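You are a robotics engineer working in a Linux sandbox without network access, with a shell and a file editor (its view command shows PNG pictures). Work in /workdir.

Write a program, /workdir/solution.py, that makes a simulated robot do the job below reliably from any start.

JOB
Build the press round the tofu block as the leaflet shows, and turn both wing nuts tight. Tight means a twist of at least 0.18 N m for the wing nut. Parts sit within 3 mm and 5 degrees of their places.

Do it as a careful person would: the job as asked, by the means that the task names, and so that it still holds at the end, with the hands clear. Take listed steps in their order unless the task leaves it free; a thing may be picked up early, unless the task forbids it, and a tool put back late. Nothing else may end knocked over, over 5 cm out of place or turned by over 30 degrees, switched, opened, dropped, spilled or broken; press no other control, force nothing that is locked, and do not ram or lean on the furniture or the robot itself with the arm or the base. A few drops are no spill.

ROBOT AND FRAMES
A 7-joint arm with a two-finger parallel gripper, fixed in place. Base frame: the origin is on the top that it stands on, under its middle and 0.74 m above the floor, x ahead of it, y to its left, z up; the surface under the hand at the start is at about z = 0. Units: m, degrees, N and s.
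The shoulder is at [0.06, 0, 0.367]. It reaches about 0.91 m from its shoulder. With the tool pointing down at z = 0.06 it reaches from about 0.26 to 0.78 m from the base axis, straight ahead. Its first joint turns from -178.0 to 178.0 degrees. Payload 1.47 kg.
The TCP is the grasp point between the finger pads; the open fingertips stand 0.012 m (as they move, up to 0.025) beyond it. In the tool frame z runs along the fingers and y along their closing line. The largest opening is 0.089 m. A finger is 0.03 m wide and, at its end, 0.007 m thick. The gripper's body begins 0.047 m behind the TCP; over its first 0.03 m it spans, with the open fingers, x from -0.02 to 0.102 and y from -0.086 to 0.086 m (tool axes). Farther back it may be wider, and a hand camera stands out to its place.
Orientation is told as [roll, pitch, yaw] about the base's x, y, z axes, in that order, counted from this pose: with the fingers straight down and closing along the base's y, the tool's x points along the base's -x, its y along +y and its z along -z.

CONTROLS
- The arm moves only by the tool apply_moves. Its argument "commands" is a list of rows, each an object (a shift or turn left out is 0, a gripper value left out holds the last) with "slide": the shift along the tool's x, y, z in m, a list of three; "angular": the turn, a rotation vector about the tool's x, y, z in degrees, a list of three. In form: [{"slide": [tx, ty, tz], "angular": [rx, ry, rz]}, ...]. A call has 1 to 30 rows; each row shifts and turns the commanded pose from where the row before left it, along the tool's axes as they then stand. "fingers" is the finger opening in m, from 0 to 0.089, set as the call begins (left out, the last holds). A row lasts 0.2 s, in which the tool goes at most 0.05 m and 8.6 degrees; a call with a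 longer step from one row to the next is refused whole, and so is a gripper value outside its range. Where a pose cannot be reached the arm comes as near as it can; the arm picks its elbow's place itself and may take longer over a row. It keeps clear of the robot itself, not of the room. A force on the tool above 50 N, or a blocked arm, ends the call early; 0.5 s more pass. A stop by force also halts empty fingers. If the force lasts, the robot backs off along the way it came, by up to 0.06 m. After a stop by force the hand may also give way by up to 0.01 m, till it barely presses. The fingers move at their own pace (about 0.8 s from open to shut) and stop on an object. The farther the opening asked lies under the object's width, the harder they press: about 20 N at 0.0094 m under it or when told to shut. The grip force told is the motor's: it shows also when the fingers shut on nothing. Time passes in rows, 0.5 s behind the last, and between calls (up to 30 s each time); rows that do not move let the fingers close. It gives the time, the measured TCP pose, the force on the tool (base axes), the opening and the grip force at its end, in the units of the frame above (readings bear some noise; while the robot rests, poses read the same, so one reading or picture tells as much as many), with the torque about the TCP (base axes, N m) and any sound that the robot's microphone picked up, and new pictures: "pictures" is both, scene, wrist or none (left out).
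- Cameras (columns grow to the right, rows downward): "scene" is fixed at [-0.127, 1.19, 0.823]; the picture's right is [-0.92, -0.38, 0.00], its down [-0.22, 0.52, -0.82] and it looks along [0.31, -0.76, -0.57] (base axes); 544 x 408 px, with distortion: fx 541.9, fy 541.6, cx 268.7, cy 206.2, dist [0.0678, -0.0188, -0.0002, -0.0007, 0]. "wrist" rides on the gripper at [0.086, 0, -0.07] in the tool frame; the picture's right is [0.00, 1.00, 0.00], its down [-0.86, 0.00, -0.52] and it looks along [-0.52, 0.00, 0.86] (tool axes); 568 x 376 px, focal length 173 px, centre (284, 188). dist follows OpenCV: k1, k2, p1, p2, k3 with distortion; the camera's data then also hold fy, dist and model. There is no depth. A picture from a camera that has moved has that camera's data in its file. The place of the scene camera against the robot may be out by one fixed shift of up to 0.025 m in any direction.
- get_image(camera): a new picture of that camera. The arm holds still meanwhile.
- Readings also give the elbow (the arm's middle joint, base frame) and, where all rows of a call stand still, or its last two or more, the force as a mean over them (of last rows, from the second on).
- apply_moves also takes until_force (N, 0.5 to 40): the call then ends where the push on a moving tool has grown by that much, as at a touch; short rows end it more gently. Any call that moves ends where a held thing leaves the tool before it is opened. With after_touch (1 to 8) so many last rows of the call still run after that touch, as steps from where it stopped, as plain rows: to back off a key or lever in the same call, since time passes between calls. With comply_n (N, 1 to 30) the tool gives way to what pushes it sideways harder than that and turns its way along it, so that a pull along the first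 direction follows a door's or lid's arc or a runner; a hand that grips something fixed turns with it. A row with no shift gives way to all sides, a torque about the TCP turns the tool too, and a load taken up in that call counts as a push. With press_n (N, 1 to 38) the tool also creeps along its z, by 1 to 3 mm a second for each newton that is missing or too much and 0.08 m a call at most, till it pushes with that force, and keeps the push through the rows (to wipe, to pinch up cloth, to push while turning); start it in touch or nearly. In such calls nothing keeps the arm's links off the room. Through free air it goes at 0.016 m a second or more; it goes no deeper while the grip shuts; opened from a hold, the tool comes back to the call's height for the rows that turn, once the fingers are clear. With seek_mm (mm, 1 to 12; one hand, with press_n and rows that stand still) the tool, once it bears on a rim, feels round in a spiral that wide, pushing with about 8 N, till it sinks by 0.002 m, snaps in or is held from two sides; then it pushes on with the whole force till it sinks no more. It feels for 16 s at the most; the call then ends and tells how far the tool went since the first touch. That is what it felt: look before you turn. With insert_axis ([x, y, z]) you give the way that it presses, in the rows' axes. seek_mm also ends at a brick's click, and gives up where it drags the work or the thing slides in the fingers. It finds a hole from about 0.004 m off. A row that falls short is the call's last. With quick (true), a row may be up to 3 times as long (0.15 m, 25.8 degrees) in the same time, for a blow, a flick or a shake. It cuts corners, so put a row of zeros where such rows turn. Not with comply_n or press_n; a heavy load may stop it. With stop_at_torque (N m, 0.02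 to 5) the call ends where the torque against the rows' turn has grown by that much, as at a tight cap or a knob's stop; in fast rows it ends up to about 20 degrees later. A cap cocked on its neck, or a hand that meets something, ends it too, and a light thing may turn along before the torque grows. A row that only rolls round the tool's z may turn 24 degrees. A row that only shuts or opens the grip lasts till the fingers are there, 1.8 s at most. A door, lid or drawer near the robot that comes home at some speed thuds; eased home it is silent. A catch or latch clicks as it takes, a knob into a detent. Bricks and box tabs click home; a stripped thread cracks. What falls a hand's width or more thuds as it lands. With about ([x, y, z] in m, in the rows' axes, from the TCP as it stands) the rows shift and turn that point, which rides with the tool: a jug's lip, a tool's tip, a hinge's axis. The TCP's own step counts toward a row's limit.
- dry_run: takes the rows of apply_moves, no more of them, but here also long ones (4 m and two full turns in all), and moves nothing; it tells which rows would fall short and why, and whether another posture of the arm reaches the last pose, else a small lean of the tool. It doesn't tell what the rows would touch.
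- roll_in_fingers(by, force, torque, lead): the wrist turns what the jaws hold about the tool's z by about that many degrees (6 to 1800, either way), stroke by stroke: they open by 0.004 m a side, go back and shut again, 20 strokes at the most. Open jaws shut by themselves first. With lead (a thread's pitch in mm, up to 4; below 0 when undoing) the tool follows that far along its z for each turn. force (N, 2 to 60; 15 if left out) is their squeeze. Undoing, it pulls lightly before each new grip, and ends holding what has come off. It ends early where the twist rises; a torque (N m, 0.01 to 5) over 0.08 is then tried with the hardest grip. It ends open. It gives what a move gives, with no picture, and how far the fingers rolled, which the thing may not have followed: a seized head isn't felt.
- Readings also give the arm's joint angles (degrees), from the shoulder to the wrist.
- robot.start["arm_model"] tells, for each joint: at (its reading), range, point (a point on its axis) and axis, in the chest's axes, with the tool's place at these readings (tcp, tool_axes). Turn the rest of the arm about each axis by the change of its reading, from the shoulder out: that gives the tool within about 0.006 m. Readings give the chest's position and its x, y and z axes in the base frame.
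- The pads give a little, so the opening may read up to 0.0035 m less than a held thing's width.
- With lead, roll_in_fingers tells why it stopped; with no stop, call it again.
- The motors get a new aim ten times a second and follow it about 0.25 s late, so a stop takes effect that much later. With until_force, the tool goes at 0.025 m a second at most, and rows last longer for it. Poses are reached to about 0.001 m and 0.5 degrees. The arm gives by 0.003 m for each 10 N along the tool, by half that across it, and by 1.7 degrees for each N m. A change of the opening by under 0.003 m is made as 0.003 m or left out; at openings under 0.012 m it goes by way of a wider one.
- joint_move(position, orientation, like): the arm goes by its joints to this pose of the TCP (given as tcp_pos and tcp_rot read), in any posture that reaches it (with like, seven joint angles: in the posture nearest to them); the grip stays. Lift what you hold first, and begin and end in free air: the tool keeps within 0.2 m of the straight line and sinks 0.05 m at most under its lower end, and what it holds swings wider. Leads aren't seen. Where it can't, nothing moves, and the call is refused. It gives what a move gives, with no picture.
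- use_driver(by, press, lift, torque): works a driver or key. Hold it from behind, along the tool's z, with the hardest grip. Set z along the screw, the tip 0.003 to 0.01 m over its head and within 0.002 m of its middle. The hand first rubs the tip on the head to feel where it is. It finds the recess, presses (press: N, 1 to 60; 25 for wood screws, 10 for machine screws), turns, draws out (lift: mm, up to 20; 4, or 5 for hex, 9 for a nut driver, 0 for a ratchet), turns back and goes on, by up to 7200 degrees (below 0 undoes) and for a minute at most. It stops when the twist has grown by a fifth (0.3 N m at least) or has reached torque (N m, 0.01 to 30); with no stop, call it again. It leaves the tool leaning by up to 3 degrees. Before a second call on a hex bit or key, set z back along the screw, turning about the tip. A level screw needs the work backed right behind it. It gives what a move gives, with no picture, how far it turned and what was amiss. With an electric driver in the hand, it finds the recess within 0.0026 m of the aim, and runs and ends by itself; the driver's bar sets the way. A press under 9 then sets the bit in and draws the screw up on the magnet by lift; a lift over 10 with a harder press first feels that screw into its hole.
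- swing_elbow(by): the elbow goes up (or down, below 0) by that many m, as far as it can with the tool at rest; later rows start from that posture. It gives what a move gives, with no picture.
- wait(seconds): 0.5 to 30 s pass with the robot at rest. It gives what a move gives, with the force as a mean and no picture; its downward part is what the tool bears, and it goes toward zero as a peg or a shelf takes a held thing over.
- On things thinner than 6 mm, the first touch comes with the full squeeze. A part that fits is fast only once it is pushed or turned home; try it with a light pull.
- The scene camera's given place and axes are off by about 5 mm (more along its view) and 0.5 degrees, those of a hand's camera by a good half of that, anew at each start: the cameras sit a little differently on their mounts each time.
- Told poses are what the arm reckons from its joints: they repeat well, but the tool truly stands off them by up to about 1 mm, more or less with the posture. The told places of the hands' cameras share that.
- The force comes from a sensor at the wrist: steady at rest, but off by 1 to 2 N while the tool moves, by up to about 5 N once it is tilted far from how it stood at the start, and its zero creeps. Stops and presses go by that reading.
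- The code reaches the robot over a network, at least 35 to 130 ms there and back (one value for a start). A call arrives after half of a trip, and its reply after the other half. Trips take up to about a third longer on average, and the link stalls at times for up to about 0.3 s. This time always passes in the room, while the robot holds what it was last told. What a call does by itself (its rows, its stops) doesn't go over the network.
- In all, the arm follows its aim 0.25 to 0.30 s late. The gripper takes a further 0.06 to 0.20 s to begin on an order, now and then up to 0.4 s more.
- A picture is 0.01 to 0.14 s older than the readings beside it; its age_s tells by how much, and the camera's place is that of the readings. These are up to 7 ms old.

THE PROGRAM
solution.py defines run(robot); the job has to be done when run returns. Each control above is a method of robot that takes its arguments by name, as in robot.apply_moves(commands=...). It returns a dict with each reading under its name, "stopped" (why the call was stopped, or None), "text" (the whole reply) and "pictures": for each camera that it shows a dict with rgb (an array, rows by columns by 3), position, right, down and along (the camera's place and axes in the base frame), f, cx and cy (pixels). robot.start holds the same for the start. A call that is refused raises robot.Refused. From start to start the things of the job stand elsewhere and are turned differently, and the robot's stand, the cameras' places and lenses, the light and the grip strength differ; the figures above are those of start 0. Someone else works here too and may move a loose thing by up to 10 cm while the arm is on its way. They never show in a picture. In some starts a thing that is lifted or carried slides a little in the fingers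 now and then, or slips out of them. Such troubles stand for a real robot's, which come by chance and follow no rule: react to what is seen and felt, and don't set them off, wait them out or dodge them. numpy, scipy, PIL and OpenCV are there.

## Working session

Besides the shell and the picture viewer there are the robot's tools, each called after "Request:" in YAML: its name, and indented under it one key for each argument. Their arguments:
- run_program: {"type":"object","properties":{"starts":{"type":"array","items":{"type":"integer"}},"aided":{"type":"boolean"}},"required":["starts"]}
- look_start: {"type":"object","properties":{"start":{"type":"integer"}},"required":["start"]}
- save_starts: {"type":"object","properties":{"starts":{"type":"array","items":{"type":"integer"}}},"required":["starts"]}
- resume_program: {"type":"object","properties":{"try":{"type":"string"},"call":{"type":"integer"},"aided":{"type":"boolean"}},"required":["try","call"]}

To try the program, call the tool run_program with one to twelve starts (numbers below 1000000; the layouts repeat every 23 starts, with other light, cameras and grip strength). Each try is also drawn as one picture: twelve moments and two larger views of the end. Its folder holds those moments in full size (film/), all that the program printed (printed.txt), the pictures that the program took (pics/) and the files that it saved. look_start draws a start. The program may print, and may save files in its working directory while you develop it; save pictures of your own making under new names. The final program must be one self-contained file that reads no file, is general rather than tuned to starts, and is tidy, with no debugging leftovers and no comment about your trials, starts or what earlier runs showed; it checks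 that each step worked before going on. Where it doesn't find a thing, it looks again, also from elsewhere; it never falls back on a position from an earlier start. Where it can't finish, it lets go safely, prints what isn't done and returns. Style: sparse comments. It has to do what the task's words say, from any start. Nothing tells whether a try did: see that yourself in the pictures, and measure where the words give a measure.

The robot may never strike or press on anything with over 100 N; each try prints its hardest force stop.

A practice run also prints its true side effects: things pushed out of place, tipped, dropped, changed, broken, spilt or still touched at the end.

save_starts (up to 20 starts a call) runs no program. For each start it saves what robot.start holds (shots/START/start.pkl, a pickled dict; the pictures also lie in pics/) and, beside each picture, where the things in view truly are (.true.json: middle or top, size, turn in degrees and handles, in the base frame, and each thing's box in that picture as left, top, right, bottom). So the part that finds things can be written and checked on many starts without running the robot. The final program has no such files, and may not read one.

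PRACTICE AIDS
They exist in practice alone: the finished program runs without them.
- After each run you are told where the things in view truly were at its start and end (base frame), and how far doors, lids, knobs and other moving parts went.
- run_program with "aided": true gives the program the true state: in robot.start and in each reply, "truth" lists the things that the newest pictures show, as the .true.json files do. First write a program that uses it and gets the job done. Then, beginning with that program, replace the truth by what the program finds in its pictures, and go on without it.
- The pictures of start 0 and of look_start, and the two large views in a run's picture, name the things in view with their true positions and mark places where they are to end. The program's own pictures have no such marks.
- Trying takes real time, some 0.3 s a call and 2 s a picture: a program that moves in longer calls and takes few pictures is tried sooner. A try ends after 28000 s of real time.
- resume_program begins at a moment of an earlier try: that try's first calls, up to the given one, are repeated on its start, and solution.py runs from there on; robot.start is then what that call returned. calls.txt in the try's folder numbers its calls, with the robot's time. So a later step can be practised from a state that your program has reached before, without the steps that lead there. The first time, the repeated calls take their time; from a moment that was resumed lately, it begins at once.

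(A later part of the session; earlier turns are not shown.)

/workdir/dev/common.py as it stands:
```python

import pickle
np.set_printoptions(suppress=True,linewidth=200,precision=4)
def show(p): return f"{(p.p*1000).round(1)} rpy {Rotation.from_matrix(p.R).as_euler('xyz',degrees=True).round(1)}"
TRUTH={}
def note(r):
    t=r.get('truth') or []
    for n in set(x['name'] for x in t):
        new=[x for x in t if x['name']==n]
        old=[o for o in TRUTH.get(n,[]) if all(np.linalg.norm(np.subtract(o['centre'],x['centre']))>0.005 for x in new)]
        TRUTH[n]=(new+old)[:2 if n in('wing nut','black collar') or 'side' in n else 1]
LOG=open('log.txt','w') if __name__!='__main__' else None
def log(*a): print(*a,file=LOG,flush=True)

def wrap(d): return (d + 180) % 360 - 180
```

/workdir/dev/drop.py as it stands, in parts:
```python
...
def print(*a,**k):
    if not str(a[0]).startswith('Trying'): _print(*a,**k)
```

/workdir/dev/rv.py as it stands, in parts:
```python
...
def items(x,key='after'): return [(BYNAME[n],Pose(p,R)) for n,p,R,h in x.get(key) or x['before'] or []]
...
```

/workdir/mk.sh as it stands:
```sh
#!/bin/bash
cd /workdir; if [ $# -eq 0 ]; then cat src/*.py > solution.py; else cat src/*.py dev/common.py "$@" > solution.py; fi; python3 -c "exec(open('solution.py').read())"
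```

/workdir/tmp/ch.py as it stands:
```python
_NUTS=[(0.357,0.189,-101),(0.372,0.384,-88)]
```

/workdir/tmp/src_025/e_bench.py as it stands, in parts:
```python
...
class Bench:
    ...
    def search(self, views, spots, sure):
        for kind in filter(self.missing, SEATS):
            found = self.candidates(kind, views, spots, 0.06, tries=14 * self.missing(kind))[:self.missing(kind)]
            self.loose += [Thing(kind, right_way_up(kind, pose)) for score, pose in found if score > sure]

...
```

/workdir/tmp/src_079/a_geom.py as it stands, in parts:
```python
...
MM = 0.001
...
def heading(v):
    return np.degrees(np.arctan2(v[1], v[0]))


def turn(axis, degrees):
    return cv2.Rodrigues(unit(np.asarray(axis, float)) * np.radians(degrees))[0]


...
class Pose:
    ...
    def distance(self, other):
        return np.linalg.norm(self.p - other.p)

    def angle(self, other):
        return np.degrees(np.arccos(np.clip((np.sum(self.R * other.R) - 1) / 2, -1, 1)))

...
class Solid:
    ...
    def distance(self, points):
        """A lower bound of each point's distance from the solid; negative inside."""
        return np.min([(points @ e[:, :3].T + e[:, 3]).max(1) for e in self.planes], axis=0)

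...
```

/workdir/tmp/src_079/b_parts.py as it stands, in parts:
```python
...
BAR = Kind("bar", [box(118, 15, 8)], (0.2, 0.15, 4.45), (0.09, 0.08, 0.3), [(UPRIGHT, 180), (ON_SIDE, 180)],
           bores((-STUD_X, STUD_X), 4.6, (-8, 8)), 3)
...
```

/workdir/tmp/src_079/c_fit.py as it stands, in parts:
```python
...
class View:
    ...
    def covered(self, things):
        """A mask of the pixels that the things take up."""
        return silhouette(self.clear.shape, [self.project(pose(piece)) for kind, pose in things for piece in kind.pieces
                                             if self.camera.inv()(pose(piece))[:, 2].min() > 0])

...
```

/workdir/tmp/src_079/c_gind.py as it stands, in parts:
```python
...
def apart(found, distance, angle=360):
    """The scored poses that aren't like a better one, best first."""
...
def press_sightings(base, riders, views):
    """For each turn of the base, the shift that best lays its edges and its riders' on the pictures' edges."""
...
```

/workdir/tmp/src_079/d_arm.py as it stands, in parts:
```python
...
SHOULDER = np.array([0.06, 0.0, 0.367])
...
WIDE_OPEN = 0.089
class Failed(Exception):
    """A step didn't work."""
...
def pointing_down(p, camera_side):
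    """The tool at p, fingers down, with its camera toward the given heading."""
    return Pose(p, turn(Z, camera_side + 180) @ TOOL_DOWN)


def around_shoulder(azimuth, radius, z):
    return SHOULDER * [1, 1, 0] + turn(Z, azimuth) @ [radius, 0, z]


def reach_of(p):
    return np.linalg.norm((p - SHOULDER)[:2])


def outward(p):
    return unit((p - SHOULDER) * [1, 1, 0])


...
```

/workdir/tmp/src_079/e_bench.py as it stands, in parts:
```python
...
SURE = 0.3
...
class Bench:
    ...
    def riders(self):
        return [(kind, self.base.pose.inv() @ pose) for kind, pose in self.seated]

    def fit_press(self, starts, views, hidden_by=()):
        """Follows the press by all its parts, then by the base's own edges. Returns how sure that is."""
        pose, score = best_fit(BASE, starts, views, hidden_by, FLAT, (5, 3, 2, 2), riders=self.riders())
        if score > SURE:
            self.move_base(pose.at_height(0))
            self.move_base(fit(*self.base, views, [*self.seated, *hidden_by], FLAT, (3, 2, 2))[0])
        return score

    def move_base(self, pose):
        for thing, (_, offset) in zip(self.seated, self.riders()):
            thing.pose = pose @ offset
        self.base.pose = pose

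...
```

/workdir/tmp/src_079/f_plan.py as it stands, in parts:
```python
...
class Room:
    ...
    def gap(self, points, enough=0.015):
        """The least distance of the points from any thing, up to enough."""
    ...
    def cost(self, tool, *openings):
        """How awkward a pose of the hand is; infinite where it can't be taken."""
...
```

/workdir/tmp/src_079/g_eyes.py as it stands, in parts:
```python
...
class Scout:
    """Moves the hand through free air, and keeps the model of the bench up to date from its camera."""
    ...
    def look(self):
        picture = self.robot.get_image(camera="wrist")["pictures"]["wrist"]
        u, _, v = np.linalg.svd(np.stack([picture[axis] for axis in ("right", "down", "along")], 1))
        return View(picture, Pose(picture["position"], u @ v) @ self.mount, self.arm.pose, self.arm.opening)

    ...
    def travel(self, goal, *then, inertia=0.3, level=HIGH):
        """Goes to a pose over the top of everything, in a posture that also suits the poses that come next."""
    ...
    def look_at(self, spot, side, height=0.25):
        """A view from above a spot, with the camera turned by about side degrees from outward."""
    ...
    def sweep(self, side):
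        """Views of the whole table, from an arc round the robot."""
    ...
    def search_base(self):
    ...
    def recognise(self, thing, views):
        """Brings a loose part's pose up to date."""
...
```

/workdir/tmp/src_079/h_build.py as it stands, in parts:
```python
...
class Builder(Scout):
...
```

Request:
resume_program:
  try: "078_start6"
  call: 1

```text
start 6: the program ran to its end; ended at 1310 s after 672 calls; force stops 0; side effects: none; picture: runs/082_start6/film.png
truly, at the start (base frame, m): tofu press base middle [0.306, 0.286, 0.07], turned -18.0 degrees; tofu block middle [0.226, 0.061, 0.028], turned -104.0 degrees; long mould side middle [0.191, 0.585, 0.041], turned -92.0 degrees; short mould side middle [0.341, 0.581, 0.037], turned -92.0 degrees; black collar middle [0.372, 0.064, 0.016], turned 171.0 degrees; long mould side middle [0.266, 0.583, 0.041], turned -92.0 degrees; short mould side middle [0.416, 0.579, 0.037], turned -92.0 degrees; black collar middle [0.283, -0.074, 0.016], turned -88.0 degrees; press lid middle [0.218, -0.1, 0.03], turned -90.0 degrees; press bar middle [0.413, -0.03, 0.018], turned -90.0 degrees; wing nut middle [0.365, -0.037, 0.019], turned -132.0 degrees; wing nut middle [0.331, -0.185, 0.019], turned -141.0 degrees; green board middle [0.306, 0.602, 0.011], turned -92.0 degrees
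truly, at the end (base frame, m): tofu press base middle [0.306, 0.284, 0.07], turned -18.0 degrees; long mould side middle [0.294, 0.25, 0.051], turned 162.0 degrees; short mould side middle [0.355, 0.268, 0.055], turned 72.0 degrees; black collar middle [0.398, 0.255, 0.126], turned -14.0 degrees; long mould side middle [0.316, 0.318, 0.051], turned 162.0 degrees; short mould side middle [0.256, 0.3, 0.055], turned 72.0 degrees; black collar middle [0.213, 0.315, 0.126], turned 113.0 degrees; press lid middle [0.306, 0.283, 0.084], turned -18.0 degrees; press bar middle [0.305, 0.285, 0.112], turned 162.0 degrees; wing nut middle [0.212, 0.314, 0.143], turned -54.0 degrees; wing nut middle [0.399, 0.254, 0.143], turned 80.0 degrees; green board middle [0.306, 0.602, 0.011], turned -92.0 degrees; tofu press leaflet middle [0.601, 0.302, 0.133], turned -89.0 degrees; teal board middle [0.313, -0.03, 0.005], turned -90.0 degrees
Trying again: the tofu isn't where it was.
Trying again: the fingers didn't get down to the lid.
[0.401 0.254 0.146] yaw before 80.1 zero -0.01 w 0.004 0.3:0.09 0.5:0.11 0.9:0.26
yaw after 79.6
[0.212 0.314 0.143] yaw before 125.8 zero -0.02 w 0.0045 0.1:0.36
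yaw after 124.4
```

```bash
cd /workdir; ./mk.sh; md5sum solution.py tmp/solution_final_079.py
```

```text
836824a79277bb837ceed854dcb9fcad  solution.py
836824a79277bb837ceed854dcb9fcad  tmp/solution_final_079.py
```

Request:
run_program:
  starts: [120,121,122,123,124,125,126,127,128]

```text
start 120: the program ran to its end; ended at 1085 s after 536 calls; force stops 0; side effects: none; picture: runs/083_start120/film.png
truly, at the start (base frame, m): tofu press base middle [0.286, -0.319, 0.07], turned 178.0 degrees; tofu block middle [-0.014, -0.252, 0.028], turned -8.0 degrees; long mould side middle [0.57, -0.198, 0.041], turned -180.0 degrees; short mould side middle [0.57, -0.348, 0.037], turned -180.0 degrees; black collar middle [0.066, -0.277, 0.016], turned -152.0 degrees; long mould side middle [0.57, -0.273, 0.041], turned -180.0 degrees; short mould side middle [0.57, -0.423, 0.037], turned -180.0 degrees; black collar middle [-0.156, -0.313, 0.016], turned -9.0 degrees; press lid middle [-0.18, -0.239, 0.03], turned 26.0 degrees; press bar middle [0.019, -0.391, 0.018], turned 166.0 degrees; wing nut middle [-0.088, -0.489, 0.011], turned 179.0 degrees; wing nut middle [-0.199, -0.351, 0.009], turned 3.0 degrees; teal board middle [-0.03, -0.313, 0.005], turned -180.0 degrees; tofu press leaflet middle [0.288, -0.586, 0.133], turned -180.0 degrees
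truly, at the end (base frame, m): tofu press base middle [0.285, -0.317, 0.07], turned 178.0 degrees; long mould side middle [0.286, -0.281, 0.051], turned 178.0 degrees; short mould side middle [0.337, -0.318, 0.055], turned -92.0 degrees; black collar middle [0.383, -0.319, 0.126], turned 73.0 degrees; long mould side middle [0.284, -0.353, 0.051], turned 178.0 degrees; short mould side middle [0.233, -0.316, 0.055], turned -92.0 degrees; black collar middle [0.186, -0.314, 0.126], turned -82.0 degrees; press lid middle [0.286, -0.317, 0.084], turned 178.0 degrees; press bar middle [0.285, -0.317, 0.112], turned 178.0 degrees; wing nut middle [0.383, -0.32, 0.143], turned 172.0 degrees; wing nut middle [0.187, -0.314, 0.143], turned -55.0 degrees; teal board middle [-0.03, -0.313, 0.005], turned 180.0 degrees; tofu press leaflet middle [0.288, -0.586, 0.133], turned -180.0 degrees; green board middle [0.59, -0.313, 0.011], turned 180.0 degrees
The press is built and both wing nuts are tight.

start 121: the program ran to its end; ended at 1153 s after 550 calls; force stops 0; side effects: none; picture: runs/083_start121/film.png
truly, at the start (base frame, m): tofu press base middle [0.306, 0.286, 0.07], turned -18.0 degrees; tofu block middle [0.226, 0.061, 0.028], turned -104.0 degrees; long mould side middle [0.191, 0.585, 0.041], turned -92.0 degrees; short mould side middle [0.341, 0.581, 0.037], turned -92.0 degrees; black collar middle [0.372, 0.064, 0.016], turned 171.0 degrees; long mould side middle [0.266, 0.583, 0.041], turned -92.0 degrees; short mould side middle [0.416, 0.579, 0.037], turned -92.0 degrees; black collar middle [0.283, -0.074, 0.016], turned -88.0 degrees; press lid middle [0.218, -0.1, 0.03], turned -90.0 degrees; press bar middle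 [0.413, -0.03, 0.018], turned -90.0 degrees; wing nut middle [0.365, -0.037, 0.019], turned -132.0 degrees; wing nut middle [0.331, -0.185, 0.019], turned -141.0 degrees; tofu press leaflet middle [0.601, 0.302, 0.133], turned -89.0 degrees; teal board middle [0.313, -0.03, 0.005], turned -90.0 degrees
truly, at the end (base frame, m): tofu press base middle [0.305, 0.285, 0.07], turned -18.0 degrees; long mould side middle [0.295, 0.251, 0.051], turned 162.0 degrees; short mould side middle [0.355, 0.27, 0.055], turned 72.0 degrees; black collar middle [0.398, 0.256, 0.126], turned -72.0 degrees; long mould side middle [0.317, 0.32, 0.051], turned 162.0 degrees; short mould side middle [0.257, 0.301, 0.055], turned 72.0 degrees; black collar middle [0.212, 0.314, 0.126], turned 124.0 degrees; press lid middle [0.306, 0.286, 0.084], turned -18.0 degrees; press bar middle [0.305, 0.286, 0.112], turned 163.0 degrees; wing nut middle [0.212, 0.315, 0.143], turned -98.0 degrees; wing nut middle [0.399, 0.256, 0.143], turned -99.0 degrees; green board middle [0.306, 0.602, 0.011], turned -92.0 degrees; tofu press leaflet middle [0.601, 0.302, 0.133], turned -89.0 degrees; teal board middle [0.313, -0.03, 0.005], turned -90.0 degrees
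Trying again: the tofu isn't where it was.
Trying again: the fingers didn't get down to the lid.
The press is built and both wing nuts are tight.

start 122: the program ran to its end; ended at 1417 s after 747 calls; force stops 0; side effects: none; picture: runs/083_start122/film.png
truly, at the start (base frame, m): tofu press base middle [0.338, -0.217, 0.07], turned -90.0 degrees; tofu block middle [0.191, -0.418, 0.028], turned 18.0 degrees; long mould side middle [0.196, 0.067, 0.041], turned -91.0 degrees; short mould side middle [0.346, 0.065, 0.037], turned -91.0 degrees; black collar middle [0.285, -0.397, 0.016], turned -106.0 degrees; long mould side middle [0.271, 0.066, 0.041], turned -91.0 degrees; short mould side middle [0.421, 0.064, 0.037], turned -91.0 degrees; black collar middle [0.271, -0.694, 0.016], turned -63.0 degrees; press lid middle [0.213, -0.549, 0.03], turned -35.0 degrees; press bar middle [0.448, -0.552, 0.018], turned 16.0 degrees; wing nut middle [0.297, -0.466, 0.019], turned 93.0 degrees; wing nut middle [0.32, -0.68, 0.019], turned 17.0 degrees; tofu press leaflet middle [0.588, -0.22, 0.133], turned -90.0 degrees; green board middle [0.311, 0.086, 0.011], turned -91.0 degrees
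truly, at the end (base frame, m): tofu press base middle [0.337, -0.217, 0.07], turned -90.0 degrees; long mould side middle [0.301, -0.217, 0.051], turned 90.0 degrees; short mould side middle [0.337, -0.165, 0.055], turned 180.0 degrees; black collar middle [0.337, -0.315, 0.126], turned -112.0 degrees; long mould side middle [0.373, -0.217, 0.051], turned -90.0 degrees; short mould side middle [0.337, -0.269, 0.055], turned 179.0 degrees; black collar middle [0.337, -0.12, 0.126], turned 158.0 degrees; press lid middle [0.337, -0.217, 0.084], turned -90.0 degrees; press bar middle [0.337, -0.216, 0.112], turned 90.0 degrees; wing nut middle [0.336, -0.315, 0.143], turned -9.0 degrees; wing nut middle [0.338, -0.119, 0.143], turned -140.0 degrees; green board middle [0.311, 0.086, 0.011], turned -91.0 degrees; tofu press leaflet middle [0.588, -0.22, 0.133], turned -90.0 degrees
Trying again: the base isn't where it was.
Trying again: the base isn't where it was.
Trying again: the bar isn't in the fingers.
Trying again: the wing nut isn't in the fingers.
The press is built and both wing nuts are tight.

start 123: the program ran to its end; ended at 1086 s after 563 calls; force stops 0; side effects: none; picture: runs/083_start123/film.png
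truly, at the start (base frame, m): tofu press base middle [0.351, 0.279, 0.07], turned -91.0 degrees; tofu block middle [0.214, 0.039, 0.028], turned -89.0 degrees; long mould side middle [0.198, 0.561, 0.041], turned -90.0 degrees; short mould side middle [0.348, 0.561, 0.037], turned -90.0 degrees; black collar middle [0.277, 0.085, 0.016], turned -13.0 degrees; long mould side middle [0.273, 0.561, 0.041], turned -90.0 degrees; short mould side middle [0.423, 0.562, 0.037], turned -90.0 degrees; black collar middle [0.359, 0.031, 0.016], turned -16.0 degrees; press lid middle [0.255, -0.209, 0.028], turned -51.0 degrees; press bar middle [0.411, -0.033, 0.018], turned -89.0 degrees; wing nut middle [0.462, -0.078, 0.019], turned -127.0 degrees; wing nut middle [0.309, -0.076, 0.019], turned 120.0 degrees; tofu press leaflet middle [0.597, 0.278, 0.133], turned -91.0 degrees; green board middle [0.313, 0.581, 0.011], turned -90.0 degrees
truly, at the end (base frame, m): tofu press base middle [0.35, 0.279, 0.07], turned -91.0 degrees; long mould side middle [0.314, 0.279, 0.051], turned -91.0 degrees; short mould side middle [0.352, 0.33, 0.055], turned 179.0 degrees; black collar middle [0.349, 0.181, 0.126], turned -179.0 degrees; long mould side middle [0.386, 0.278, 0.051], turned -91.0 degrees; short mould side middle [0.349, 0.226, 0.055], turned -2.0 degrees; black collar middle [0.353, 0.377, 0.126], turned 143.0 degrees; press lid middle [0.35, 0.279, 0.084], turned 89.0 degrees; press bar middle [0.351, 0.28, 0.112], turned 88.0 degrees; wing nut middle [0.352, 0.377, 0.143], turned -85.0 degrees; wing nut middle [0.348, 0.181, 0.143], turned -95.0 degrees; tofu press leaflet middle [0.597, 0.278, 0.133], turned -91.0 degrees; teal board middle [0.311, -0.034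, 0.005], turned -89.0 degrees; green board middle [0.313, 0.581, 0.011], turned -90.0 degrees
The press is built and both wing nuts are tight.

start 124: the program ran to its end; ended at 1170 s after 581 calls; force stops 0; side effects: none; picture: runs/083_start124/film.png
truly, at the start (base frame, m): tofu press base middle [0.283, 0.301, 0.07], turned -106.0 degrees; tofu block middle [0.227, 0.089, 0.028], turned 175.0 degrees; long mould side middle [0.199, 0.601, 0.041], turned -90.0 degrees; short mould side middle [0.349, 0.601, 0.037], turned -90.0 degrees; black collar middle [0.367, 0.104, 0.016], turned 176.0 degrees; long mould side middle [0.274, 0.601, 0.041], turned -90.0 degrees; short mould side middle [0.424, 0.601, 0.037], turned -90.0 degrees; black collar middle [0.268, -0.064, 0.016], turned 9.0 degrees; press lid middle [0.21, -0.121, 0.03], turned -87.0 degrees; press bar middle [0.435, -0.058, 0.018], turned 132.0 degrees; wing nut middle [0.314, -0.087, 0.021], turned -87.0 degrees; wing nut middle [0.411, -0.201, 0.019], turned 103.0 degrees; green board middle [0.314, 0.621, 0.011], turned -90.0 degrees
truly, at the end (base frame, m): tofu press base middle [0.283, 0.296, 0.07], turned -107.0 degrees; long mould side middle [0.249, 0.307, 0.051], turned -107.0 degrees; short mould side middle [0.298, 0.346, 0.055], turned 163.0 degrees; black collar middle [0.311, 0.39, 0.126], turned 82.0 degrees; long mould side middle [0.317, 0.286, 0.051], turned -107.0 degrees; short mould side middle [0.268, 0.247, 0.055], turned -17.0 degrees; black collar middle [0.254, 0.203, 0.126], turned -40.0 degrees; press lid middle [0.283, 0.297, 0.084], turned -107.0 degrees; press bar middle [0.283, 0.297, 0.112], turned -107.0 degrees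; wing nut middle [0.312, 0.39, 0.143], turned 109.0 degrees; wing nut middle [0.254, 0.203, 0.143], turned 168.0 degrees; teal board middle [0.302, -0.047, 0.005], turned -87.0 degrees; tofu press leaflet middle [0.595, 0.31, 0.133], turned -92.0 degrees
Trying again: the long side isn't in the fingers.
Trying again: the long side isn't in the fingers.
Trying again: the bar isn't in the fingers.
The press is built and both wing nuts are tight.

start 125: the program ran to its end; ended at 1154 s after 602 calls; force stops 0; side effects: none; picture: runs/083_start125/film.png
truly, at the start (base frame, m): tofu press base middle [0.337, 0.166, 0.07], turned -172.0 degrees; tofu block middle [0.236, -0.048, 0.028], turned 123.0 degrees; long mould side middle [0.198, 0.52, 0.041], turned -90.0 degrees; short mould side middle [0.348, 0.52, 0.037], turned -90.0 degrees; black collar middle [0.319, 0.02, 0.016], turned 110.0 degrees; long mould side middle [0.273, 0.52, 0.041], turned -90.0 degrees; short mould side middle [0.423, 0.52, 0.037], turned -90.0 degrees; black collar middle [0.492, -0.077, 0.006], turned -91.0 degrees; press lid middle [0.215, -0.252, 0.03], turned -16.0 degrees; press bar middle [0.384, -0.172, 0.018], turned 78.0 degrees; wing nut middle [0.27, -0.183, 0.019], turned -150.0 degrees; wing nut middle [0.453, -0.198, 0.019], turned 6.0 degrees; green board middle [0.313, 0.54, 0.011], turned -90.0 degrees
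truly, at the end (base frame, m): tofu press base middle [0.337, 0.165, 0.07], turned -172.0 degrees; long mould side middle [0.342, 0.13, 0.051], turned -172.0 degrees; short mould side middle [0.389, 0.173, 0.055], turned -82.0 degrees; black collar middle [0.434, 0.179, 0.126], turned -139.0 degrees; long mould side middle [0.332, 0.201, 0.051], turned -172.0 degrees; short mould side middle [0.285, 0.158, 0.055], turned 98.0 degrees; black collar middle [0.241, 0.152, 0.126], turned 24.0 degrees; press lid middle [0.337, 0.165, 0.084], turned 8.0 degrees; press bar middle [0.337, 0.165, 0.112], turned -172.0 degrees; wing nut middle [0.24, 0.152, 0.143], turned 18.0 degrees; wing nut middle [0.434, 0.179, 0.143], turned -145.0 degrees; teal board middle [0.299, -0.125, 0.005], turned -94.0 degrees; tofu press leaflet middle [0.596, 0.216, 0.133], turned -92.0 degrees; green board middle [0.313, 0.54, 0.011], turned -90.0 degrees
Trying again: the arm stopped on its way (the held thing left the tool; the commanded pose is now the measured one).
The press is built and both wing nuts are tight.

start 126: the program ran to its end; ended at 1184 s after 600 calls; force stops 0; side effects: none; picture: runs/083_start126/film.png
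truly, at the start (base frame, m): tofu press base middle [0.335, 0.282, 0.07], turned -83.0 degrees; tofu block middle [0.237, 0.062, 0.028], turned 129.0 degrees; long mould side middle [0.198, 0.57, 0.041], turned -90.0 degrees; short mould side middle [0.348, 0.57, 0.037], turned -90.0 degrees; black collar middle [0.347, 0.06, 0.016], turned -40.0 degrees; long mould side middle [0.273, 0.57, 0.041], turned -90.0 degrees; short mould side middle [0.423, 0.57, 0.037], turned -90.0 degrees; black collar middle [0.453, 0.008, 0.016], turned -112.0 degrees; press lid middle [0.22, -0.09, 0.03], turned -80.0 degrees; press bar middle [0.404, -0.03, 0.018], turned -92.0 degrees; wing nut middle [0.315, -0.019, 0.019], turned 45.0 degrees; wing nut middle [0.478, -0.059, 0.009], turned 127.0 degrees; tofu press leaflet middle [0.595, 0.32, 0.133], turned -91.0 degrees; teal board middle [0.304, -0.027, 0.005], turned -92.0 degrees; green board middle [0.313, 0.59, 0.011], turned -90.0 degrees
truly, at the end (base frame, m): tofu press base middle [0.334, 0.281, 0.07], turned -83.0 degrees; long mould side middle [0.298, 0.277, 0.051], turned -83.0 degrees; short mould side middle [0.328, 0.333, 0.055], turned -173.0 degrees; black collar middle [0.347, 0.184, 0.126], turned 162.0 degrees; long mould side middle [0.369, 0.286, 0.051], turned -83.0 degrees; short mould side middle [0.34, 0.23, 0.055], turned -173.0 degrees; black collar middle [0.322, 0.379, 0.126], turned -29.0 degrees; press lid middle [0.334, 0.282, 0.084], turned 97.0 degrees; press bar middle [0.334, 0.282, 0.112], turned 97.0 degrees; wing nut middle [0.321, 0.378, 0.143], turned -74.0 degrees; wing nut middle [0.346, 0.184, 0.143], turned -95.0 degrees; teal board middle [0.304, -0.027, 0.005], turned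 -92.0 degrees; tofu press leaflet middle [0.595, 0.32, 0.133], turned -91.0 degrees
Trying again: the short side isn't in the fingers.
The press is built and both wing nuts are tight.

start 127: the program ran to its end; ended at 1304 s after 670 calls; force stops 0; side effects: none; picture: runs/083_start127/film.png
truly, at the start (base frame, m): tofu press base middle [0.302, 0.333, 0.07], turned -89.0 degrees; tofu block middle [0.208, 0.104, 0.028], turned -89.0 degrees; long mould side middle [0.198, 0.62, 0.041], turned -90.0 degrees; short mould side middle [0.348, 0.62, 0.037], turned -90.0 degrees; black collar middle [0.273, 0.112, 0.016], turned -173.0 degrees; long mould side middle [0.273, 0.62, 0.041], turned -90.0 degrees; short mould side middle [0.423, 0.62, 0.037], turned -90.0 degrees; black collar middle [0.456, 0.06, 0.016], turned 22.0 degrees; press lid middle [0.235, -0.077, 0.03], turned 34.0 degrees; press bar middle [0.404, 0.031, 0.018], turned -89.0 degrees; wing nut middle [0.461, -0.063, 0.019], turned 126.0 degrees; wing nut middle [0.362, -0.139, 0.009], turned 105.0 degrees; tofu press leaflet middle [0.59, 0.388, 0.133], turned -90.0 degrees; teal board middle [0.304, 0.03, 0.005], turned -89.0 degrees; green board middle [0.313, 0.64, 0.011], turned -90.0 degrees
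truly, at the end (base frame, m): tofu press base middle [0.301, 0.333, 0.07], turned -90.0 degrees; long mould side middle [0.265, 0.333, 0.051], turned -90.0 degrees; short mould side middle [0.301, 0.385, 0.055], turned -180.0 degrees; black collar middle [0.302, 0.236, 0.126], turned -81.0 degrees; long mould side middle [0.337, 0.333, 0.051], turned -90.0 degrees; short mould side middle [0.302, 0.281, 0.055], turned 0.0 degrees; black collar middle [0.3, 0.431, 0.126], turned 110.0 degrees; press lid middle [0.301, 0.332, 0.084], turned 91.0 degrees; press bar middle [0.301, 0.333, 0.112], turned -89.0 degrees; wing nut middle [0.3, 0.431, 0.143], turned -64.0 degrees; wing nut middle [0.302, 0.235, 0.143], turned -98.0 degrees; teal board middle [0.304, 0.03, 0.005], turned -89.0 degrees; tofu press leaflet middle [0.59, 0.388, 0.133], turned -90.0 degrees
Trying again: the base isn't where it was.
Trying again: the base isn't where it was.
Trying again: the wing nut isn't in the fingers.
The press is built and both wing nuts are tight.

start 128: the program ran to its end; ended at 1148 s after 583 calls; force stops 0; side effects: none; picture: runs/083_start128/film.png
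truly, at the start (base frame, m): tofu press base middle [0.332, 0.298, 0.07], turned -87.0 degrees; tofu block middle [0.196, 0.033, 0.028], turned -90.0 degrees; long mould side middle [0.198, 0.592, 0.041], turned -89.0 degrees; short mould side middle [0.348, 0.594, 0.037], turned -89.0 degrees; black collar middle [0.297, 0.101, 0.016], turned 170.0 degrees; long mould side middle [0.273, 0.593, 0.041], turned -89.0 degrees; short mould side middle [0.423, 0.594, 0.037], turned -89.0 degrees; black collar middle [0.301, -0.001, 0.016], turned -90.0 degrees; press lid middle [0.229, -0.131, 0.03], turned -8.0 degrees; press bar middle [0.44, -0.09, 0.018], turned -67.0 degrees; wing nut middle [0.31, -0.038, 0.019], turned 11.0 degrees; wing nut middle [0.331, -0.183, 0.019], turned 64.0 degrees; tofu press leaflet middle [0.595, 0.295, 0.133], turned -91.0 degrees; teal board middle [0.291, -0.041, 0.005], turned -90.0 degrees
truly, at the end (base frame, m): tofu press base middle [0.331, 0.299, 0.07], turned -87.0 degrees; long mould side middle [0.295, 0.297, 0.051], turned -87.0 degrees; short mould side middle [0.328, 0.351, 0.055], turned -177.0 degrees; black collar middle [0.326, 0.396, 0.126], turned -55.0 degrees; long mould side middle [0.367, 0.301, 0.051], turned -87.0 degrees; short mould side middle [0.334, 0.247, 0.055], turned 3.0 degrees; black collar middle [0.336, 0.201, 0.126], turned 70.0 degrees; press lid middle [0.331, 0.298, 0.084], turned 93.0 degrees; press bar middle [0.331, 0.298, 0.112], turned 93.0 degrees; wing nut middle [0.326, 0.396, 0.143], turned 87.0 degrees; wing nut middle [0.336, 0.201, 0.143], turned 88.0 degrees; tofu press leaflet middle [0.595, 0.295, 0.133], turned -91.0 degrees; teal board middle [0.291, -0.041, 0.005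], turned -90.0 degrees
Trying again: the hand didn't get there (out of reach).
The press is built and both wing nuts are tight.
```

```bash
cd /workdir; cat > dev/sheet.py <<'E'
import sys,glob,cv2,numpy as np
run=sys.argv[1].replace('_','_start'); fs=sorted(glob.glob(f'/workdir/runs/{run}/pics/*wrist.png'),key=lambda f:int(f.split('/')[-1].split('_')[0]))
ims=[]
for a in range(int(sys.argv[2]),min(int(sys.argv[3]),len(fs))):
    im=cv2.resize(cv2.imread(fs[a])[:320],(200,113),interpolation=cv2.INTER_AREA); cv2.putText(im,str(a),(3,14),0,0.5,(0,0,255),2); ims.append(im)
while len(ims)%7: ims.append(ims[0]*0)
cv2.imwrite('/workdir/tmp/n.png',np.vstack([np.hstack(ims[i:i+7]) for i in range(0,len(ims),7)])); print(len(fs))
E
python3 dev/sheet.py 083_122 16 86
```

```text
144
```

View /workdir/tmp/n.png

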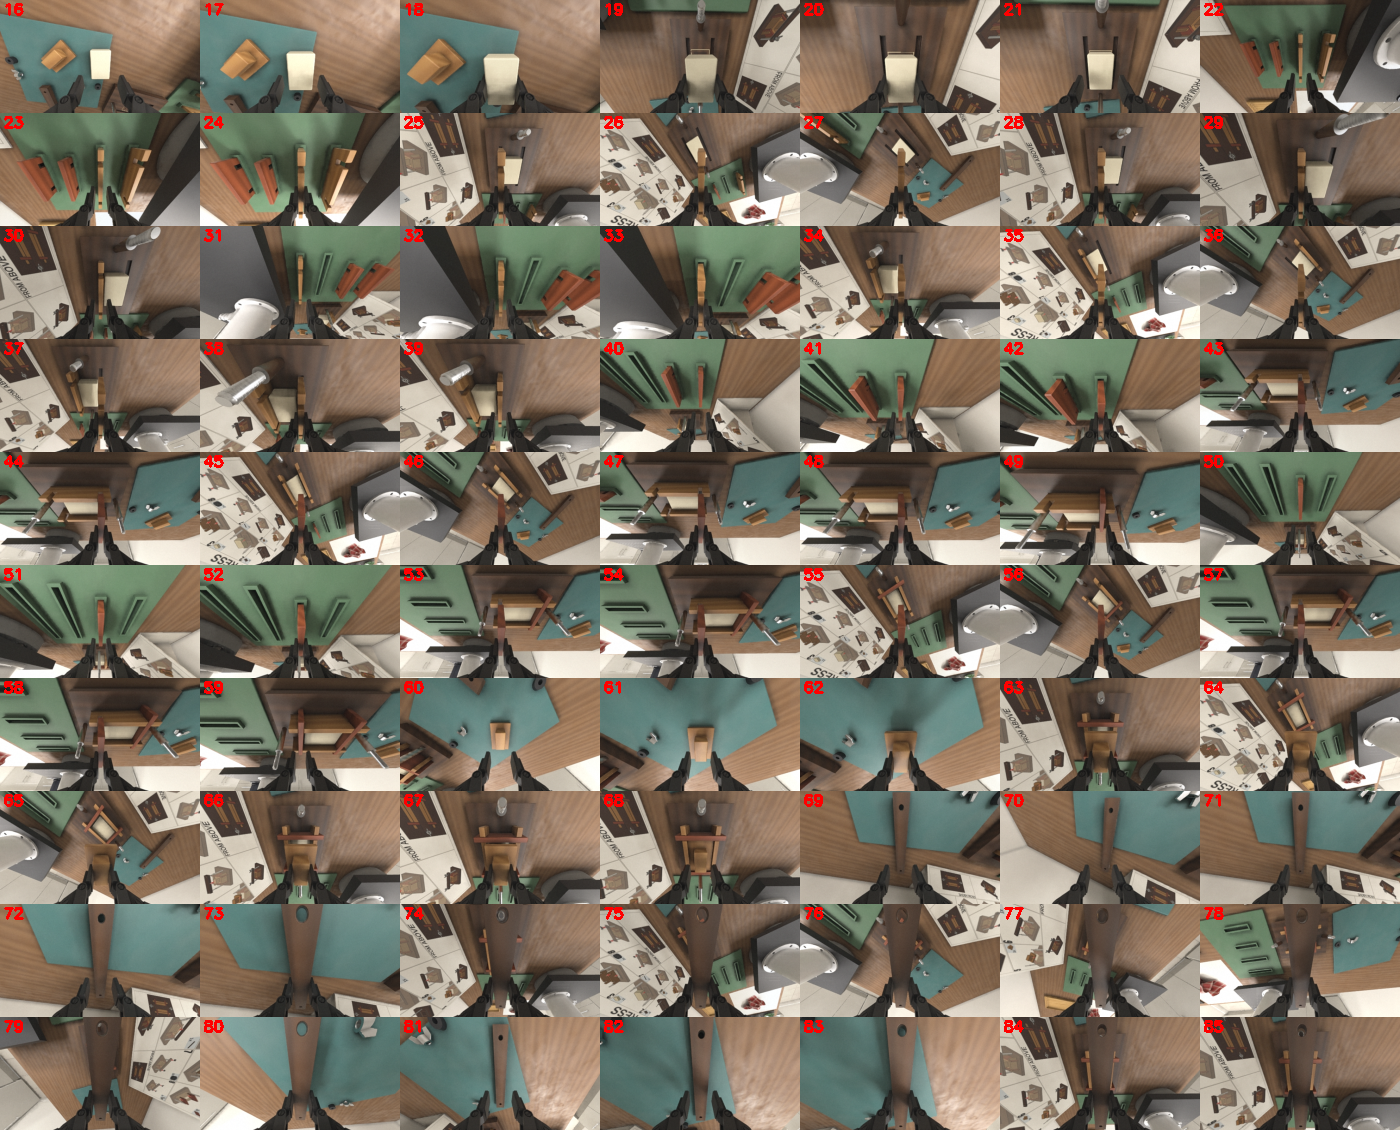

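```bash
cd /workdir; python3 dev/sheet.py 083_127 49 91
```

```text
121
```

View /workdir/tmp/n.png

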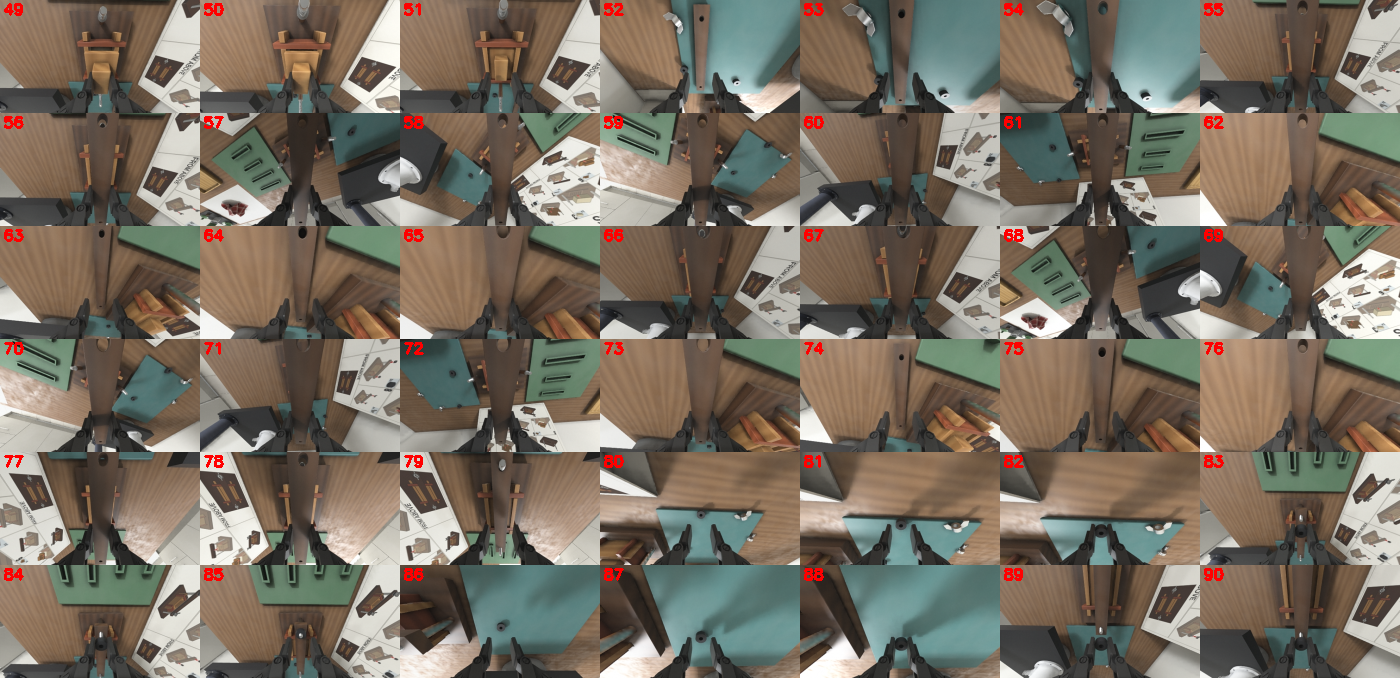

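```bash
cd /workdir; python3 - <<'E'
import glob,re,collections,numpy as np
S=collections.defaultdict(list)
for f in sorted(glob.glob('runs/0[45]*/log.txt')):
    k=None
    for l in open(f):
        m=re.search(r'> mount_part (.*) call',l)
        if m: k=m[1]
        m=re.search(r'= track_base ([\d.]+) .*TRUE d \[ *(\S+) +(\S+)',l)
        if m: S[k].append((float(m[1]),np.hypot(float(m[2]),float(m[3]))))
for k,v in S.items():
    v=np.array(v); print(k,len(v),np.percentile(v[:,0],[0,5,25,50]).round(2),'err',np.percentile(v[:,1],[50,95,100]).round(1))
E
grep -l "base isnt where" runs/*/log.txt; sed -n 1,75p dev/trace.py | cut -c1-220
```

```text
tofu 39 [0.57 0.59 0.67 0.7 ] err [0.5 1.4 1.6]
long side 92 [0.44 0.5  0.59 0.64] err [0.6 1.2 1.5]
short side 57 [0.53 0.58 0.65 0.68] err [0.5 1.3 1.9]
lid 35 [0.52 0.54 0.63 0.65] err [0.6 1.1 1.1]
bar 32 [0.6  0.62 0.66 0.69] err [0.7 1.5 1.9]
collar 61 [0.55 0.57 0.64 0.69] err [0.8 1.7 1.9]
wing nut 70 [0.51 0.54 0.59 0.63] err [0.7 1.4 2.1]

import time as _t, traceback as _tb
_N0=[0]; _B=[None]; _V=[]; _depth=[0]
def _fmt(a):
    if isinstance(a,Pose): return show(a)
    if isinstance(a,Thing): return f'{getattr(a.kind,"name","?")} {show(a.pose)}'
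    if isinstance(a,Kind): return a.name
    if isinstance(a,(float,np.floating)): return f'{a:.4g}'
    if isinstance(a,(int,str,bool,np.ndarray,np.bool_,type(None))): return str(a)
    if isinstance(a,tuple): return '('+', '.join(map(_fmt,a))+')'
    return '.'
_N={'tofu':'tofu block','lid':'press lid','bar':'press bar','collar':'black collar','wing nut':'wing nut','long side':'long mould side','short side':'short mould side','base':'tofu press base'}
_LAST={}
def _tr(th):
    T=[t for t in _LAST.get('truth') or [] if t['name']==_N.get(th.kind.name)]
    if not T: return ''
    t=min(T,key=lambda t:np.linalg.norm(th.pose.p-t['centre']))
    return f" TRUE d {((th.pose.p-t['centre'])*1000).round(1)} yaw {t['yaw']} tilt {t['tilt']}"
def _wrap(cls,name):
    f=getattr(cls,name)
    def g(self,*a,**k):
        _B[0]=self; ind=' '*_depth[0]; short=name in('recognise','inspect_grip','confirm','track_base')
        if not short: log(ind+'>',name,*[_fmt(x) for x in a],f'call {_LAST["n"]}')
        if name in('mount_part','insert','screw_down','line_up','take','put_down','tighten','approach','recover','inspect_press'): _S[(_LAST['n'],name)]=_full(self,a)
        _depth[0]+=1
        try: r=f(self,*a,**k)
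        except Exception as e: log(ind+'!',name,repr(e)[:200]); raise
        finally: _depth[0]-=1
        if name in('recognise',): log(ind+'=',name,_fmt(r),_fmt(a[0]),_tr(a[0]),f'v{len(_V)-1}')
        if name=='confirm': log(ind+'=',name,_fmt(r),show(self.bench.base.pose.inv()@a[0].pose),_tr(a[0]),f'v{len(_V)-1}')
        if name=='inspect_grip': log(ind+'=',name,_fmt(r),'vs grasp',show(self.grasp.tool@self.in_hand),_tr(self.held),f'v{len(_V)-1}')
        if name in('search_base','track_base'): log(ind+'=',name,_fmt(r),show(self.bench.base.pose),_tr(self.bench.base))
        if name in('survey_boards',):
            for t in self.bench.loose: log(ind+'   ',_fmt(t))
        if name=='look_round':
            for k,l in self.bench.leads.items():
                for s,p in list(apart(l,0.02))[:3]*bool(self.bench.missing(k)): log(ind+'= lead',f'{s:.2f}',_fmt(Thing(k,p)),_tr(Thing(k,p)),f'v{len(_V)-1}')
        if _V and name in('recognise','inspect_grip','track_base','confirm'): _V[-1]['after']=_state(self)
        return r
    setattr(cls,name,g)
_S={}
_KN={id(v):k for k,v in globals().items() if isinstance(v,Solid)}
def _pp(p): return p and (p.p.tolist(),p.R.tolist())
def _full(s,a):
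    b=s.bench; L=lambda ts:[(_KN[id(t.kind)],_pp(t.pose)) for t in ts]; g=s.grasp
    return dict(base=_pp(b.base.pose),boards=L(b.boards),fixtures=L(b.fixtures),loose=L(b.loose),seated=L(b.seated),mount=_pp(s.mount),aim=_pp(s.arm.aim),
        held=b.loose.index(s.held) if s.held in b.loose else None,in_hand=_pp(s.in_hand),grasp=g and (_pp(g.tool),float(g.width),float(g.opening),bool(g.direct)),seat=[_pp(x) for x in a if isinstance(x,Pose)])
def _restore(s,d):
    L=lambda ts:[Thing(globals()[k.replace("LEAFLET","BACKDROP")],Pose(*p)) for k,p in ts]; b=s.bench=Bench(Pose(*d['base']))
    b.boards,b.fixtures,b.loose,b.seated=L(d['boards']),L(d['fixtures']),L(d['loose']),L(d['seated']); s.mount=Pose(*d['mount']); s.arm.aim=Pose(*d['aim'])
    if d['held'] is not None:
        s.held=b.loose[d['held']]; s.in_hand=Pose(*d['in_hand']); t,w,o,n=d['grasp']; s.grasp=Grasp(Pose(*t),w/MM,(o-w)/MM,0,n)
    _B[0]=s
    return [Pose(*p) for p in d['seat']]
def _state(s): return s.bench and [(t.kind.name,t.pose.p,t.pose.R,t is getattr(s,'held',None)) for t in [s.bench.base]+s.bench.loose+s.bench.seated]
for _c in (Scout,)+tuple(Builder.__mro__[:-2]):
    for _n in list(_c.__dict__):
        if callable(_c.__dict__[_n]) and _n not in('__init__','risk','planner','look','rise','room','outline','hand','carry','come_close','finish','aloft','aim_at','check_grip','awkwardness','holding','height_over','rele
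_look=Scout.look
def _lk(s):
    v=_look(s); h=getattr(s,'in_hand',None)
    _V.append(dict(png=cv2.imencode('.png',v.rgb)[1],f=v.focal,c=v.middle+0.5,cam=(v.camera.p,v.camera.R),tool=(v.tool.p,v.tool.R),w=v.opening,before=_state(s),in_hand=h and (h.p,h.R),truth=_LAST.get('truth'))); return v
Scout.look=_lk
class _R:
    def __init__(s,r): s.r=r; s.start=r.start; s.Refused=r.Refused; _LAST['n']=_N0[0]
    def __getattr__(s,n):
        def f(**k):
            _LAST['n']+=1
            try: r=getattr(s.r,n)(**k)
            except s.Refused as e: _LAST['n']-=1; log('   refused',n,e,np.round(k.get('like',0))); raise
            if n=='get_image': _LAST['truth']=r.get('truth')
            if n=='joint_move': log(' '*_depth[0]+'  j',_LAST['n'],'t',r['clock'],(np.array(r['tcp_pos'])*1000).round(),np.round(k['like']),np.round(np.subtract(r['joint angles'],k['like'])),'w',round(r['gripper_width']*
            if n=='apply_moves':
                c=k['commands']; o={a:round(float(b),4) if isinstance(b,float) else b for a,b in k.items() if a not in('commands','insert_axis')}
                extra=[l for l in r['text'].split('\n') if 'sound' in l.lower() or 'heard' in l.lower() or 'note' in l.lower() or 'first touch' in l]
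```

```bash
cd /workdir; ./ed.sh <<'E'
cut('g_eyes','    def look_at(self','    def sweep(self','''    def look_at(self, spot, side, height=0.25, aside=0):
        """A view from above a spot, or from beside it, with the camera turned by about side degrees from outward."""
        room, outline, azimuth = self.room(), self.outline(), np.clip(heading(spot - SHOULDER), -125, 90)
        radii, yaws, options = np.arange(0.22, 0.67, 0.04), side + np.arange(-60, 61, 30), []
        for radius, yaw, offset in itertools.product(radii, yaws, {-aside, aside}):
            camera = around_shoulder(azimuth, radius, height)
            tool = pointing_down(camera + turn(Z, azimuth + yaw) @ [-0.05, offset, 0], azimuth + yaw)
            astray = abs(radius - reach_of(spot)) * 20 + abs(yaw - side) / 90
            cramped = room.gap(tool(outline)) < 0.01
            options.append((room.cost(tool, WIDE_OPEN) + astray + 10 * cramped, tool))
        self.travel(min(options, key=first)[1])
        return self.look()

''')
cut('g_eyes','    def search_base(self','    def recognise(self','''    def search_base(self, kind, in_hand):
        """Finds the press anew, looking past a held part. From straight above the bar would hide it."""
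        bench, base = self.bench, self.bench.base.pose
        for sides in (-80, 80), (-30, 30, 120):
            views = [self.look_at(base.p, side, 0.28, 0.15 * (kind is BAR)) for side in sides]
            guesses = list(itertools.islice(apart(press_sightings(base, bench.riders(), views), 5 * MM, 2), 5))
            for view in views:
                view.clear &= ~view.covered([(kind, view.tool @ in_hand)])
            if bench.fit_press([base, *map(second, guesses)], views) > SURE:
                return
        raise Failed("the base can't be made out")

''')
sub('h_build','self.search_base()','self.search_base(self.held.kind, self.in_hand)')
E
cat ed.sh; grep -n "def sweep\|def recognise\|def look_at\|def search_base" src/g_eyes.py; sed -n '/^def press_sightings/,/^def sightings/p' src/c_gind.py | tail -12
cat > dev/barsearch.py <<'E'

_lu=Builder.line_up; _sb=Scout.search_base; _fp=Bench.fit_press; _pl=Bench.parts_left
def _line_up(s,seat,least=0.58): return _lu(s,seat,1 if least and s.held.kind is BAR else least)
def _search(s,kind,in_hand):
    _sb(s,kind,in_hand)
    if kind is BAR:
        good=s.bench.base.pose; rng=np.random.default_rng(int(good.p[0]*1e5))
        for i in range(_TRIALS):
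            d=turn(Z,rng.uniform(0,360))@X*rng.uniform(0.04,0.1); a=rng.uniform(-20,20)
            s.bench.move_base(Pose(good.p+d,turn(Z,a)@good.R))
            try: _sb(s,kind,in_hand); print('shift',(d*1000).round()[:2],round(a),'err %.1f %.1f'%(s.bench.base.pose.distance(good)*1000,s.bench.base.pose.angle(good)),_SC[-1])
            except Failed as e: print('shift',(d*1000).round()[:2],round(a),e,_SC[-2:])
            s.bench.move_base(good)
_SC=[]
def _fit(s,starts,views,h=()):
    r=_fp(s,starts,views,h); _SC.append(round(r,2)); log('    fit_press',len(views),round(r,2)); return r
Builder.line_up=_line_up; Scout.search_base=_search; Bench.fit_press=_fit
Bench.parts_left=lambda s:_pl(s) if BAR in _pl(s) else []
E
echo "_TRIALS=3" > tmp/ch.py; ./mk.sh dev/trace.py dev/barsearch.py tmp/ch.py
```

```text
#!/bin/bash
cd /workdir; cat > tmp/ed.py; PYTHONPATH=dev python3 -c "from sub import *; exec(open('tmp/ed.py').read())"
76:    def look_at(self, spot, side, height=0.25, aside=0):
89:    def sweep(self, side):
141:    def search_base(self, kind, in_hand):
153:    def recognise(self, thing, views):
                  for yaw in yaws)
        scores = scores + np.array([np.minimum(np.abs(values), 0.04).mean((1, 2)) for values in across])
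    for yaw, row in zip(yaws, scores):
        yield row.max(), Pose(base.p + shifts[row.argmax(), 0], turn(Z, yaw) @ base.R)


def dark_spots(tone):
    ring = np.uint8(np.abs(np.hypot(*np.mgrid[-2:3, -2:3]) - 2) < 0.5)
    return cv2.dilate(np.clip(cv2.erode(tone, ring) - tone, 0, 0.4), np.ones((3, 3)))


def sightings(kind, rests, views, spot, radius, ignored=()):
```

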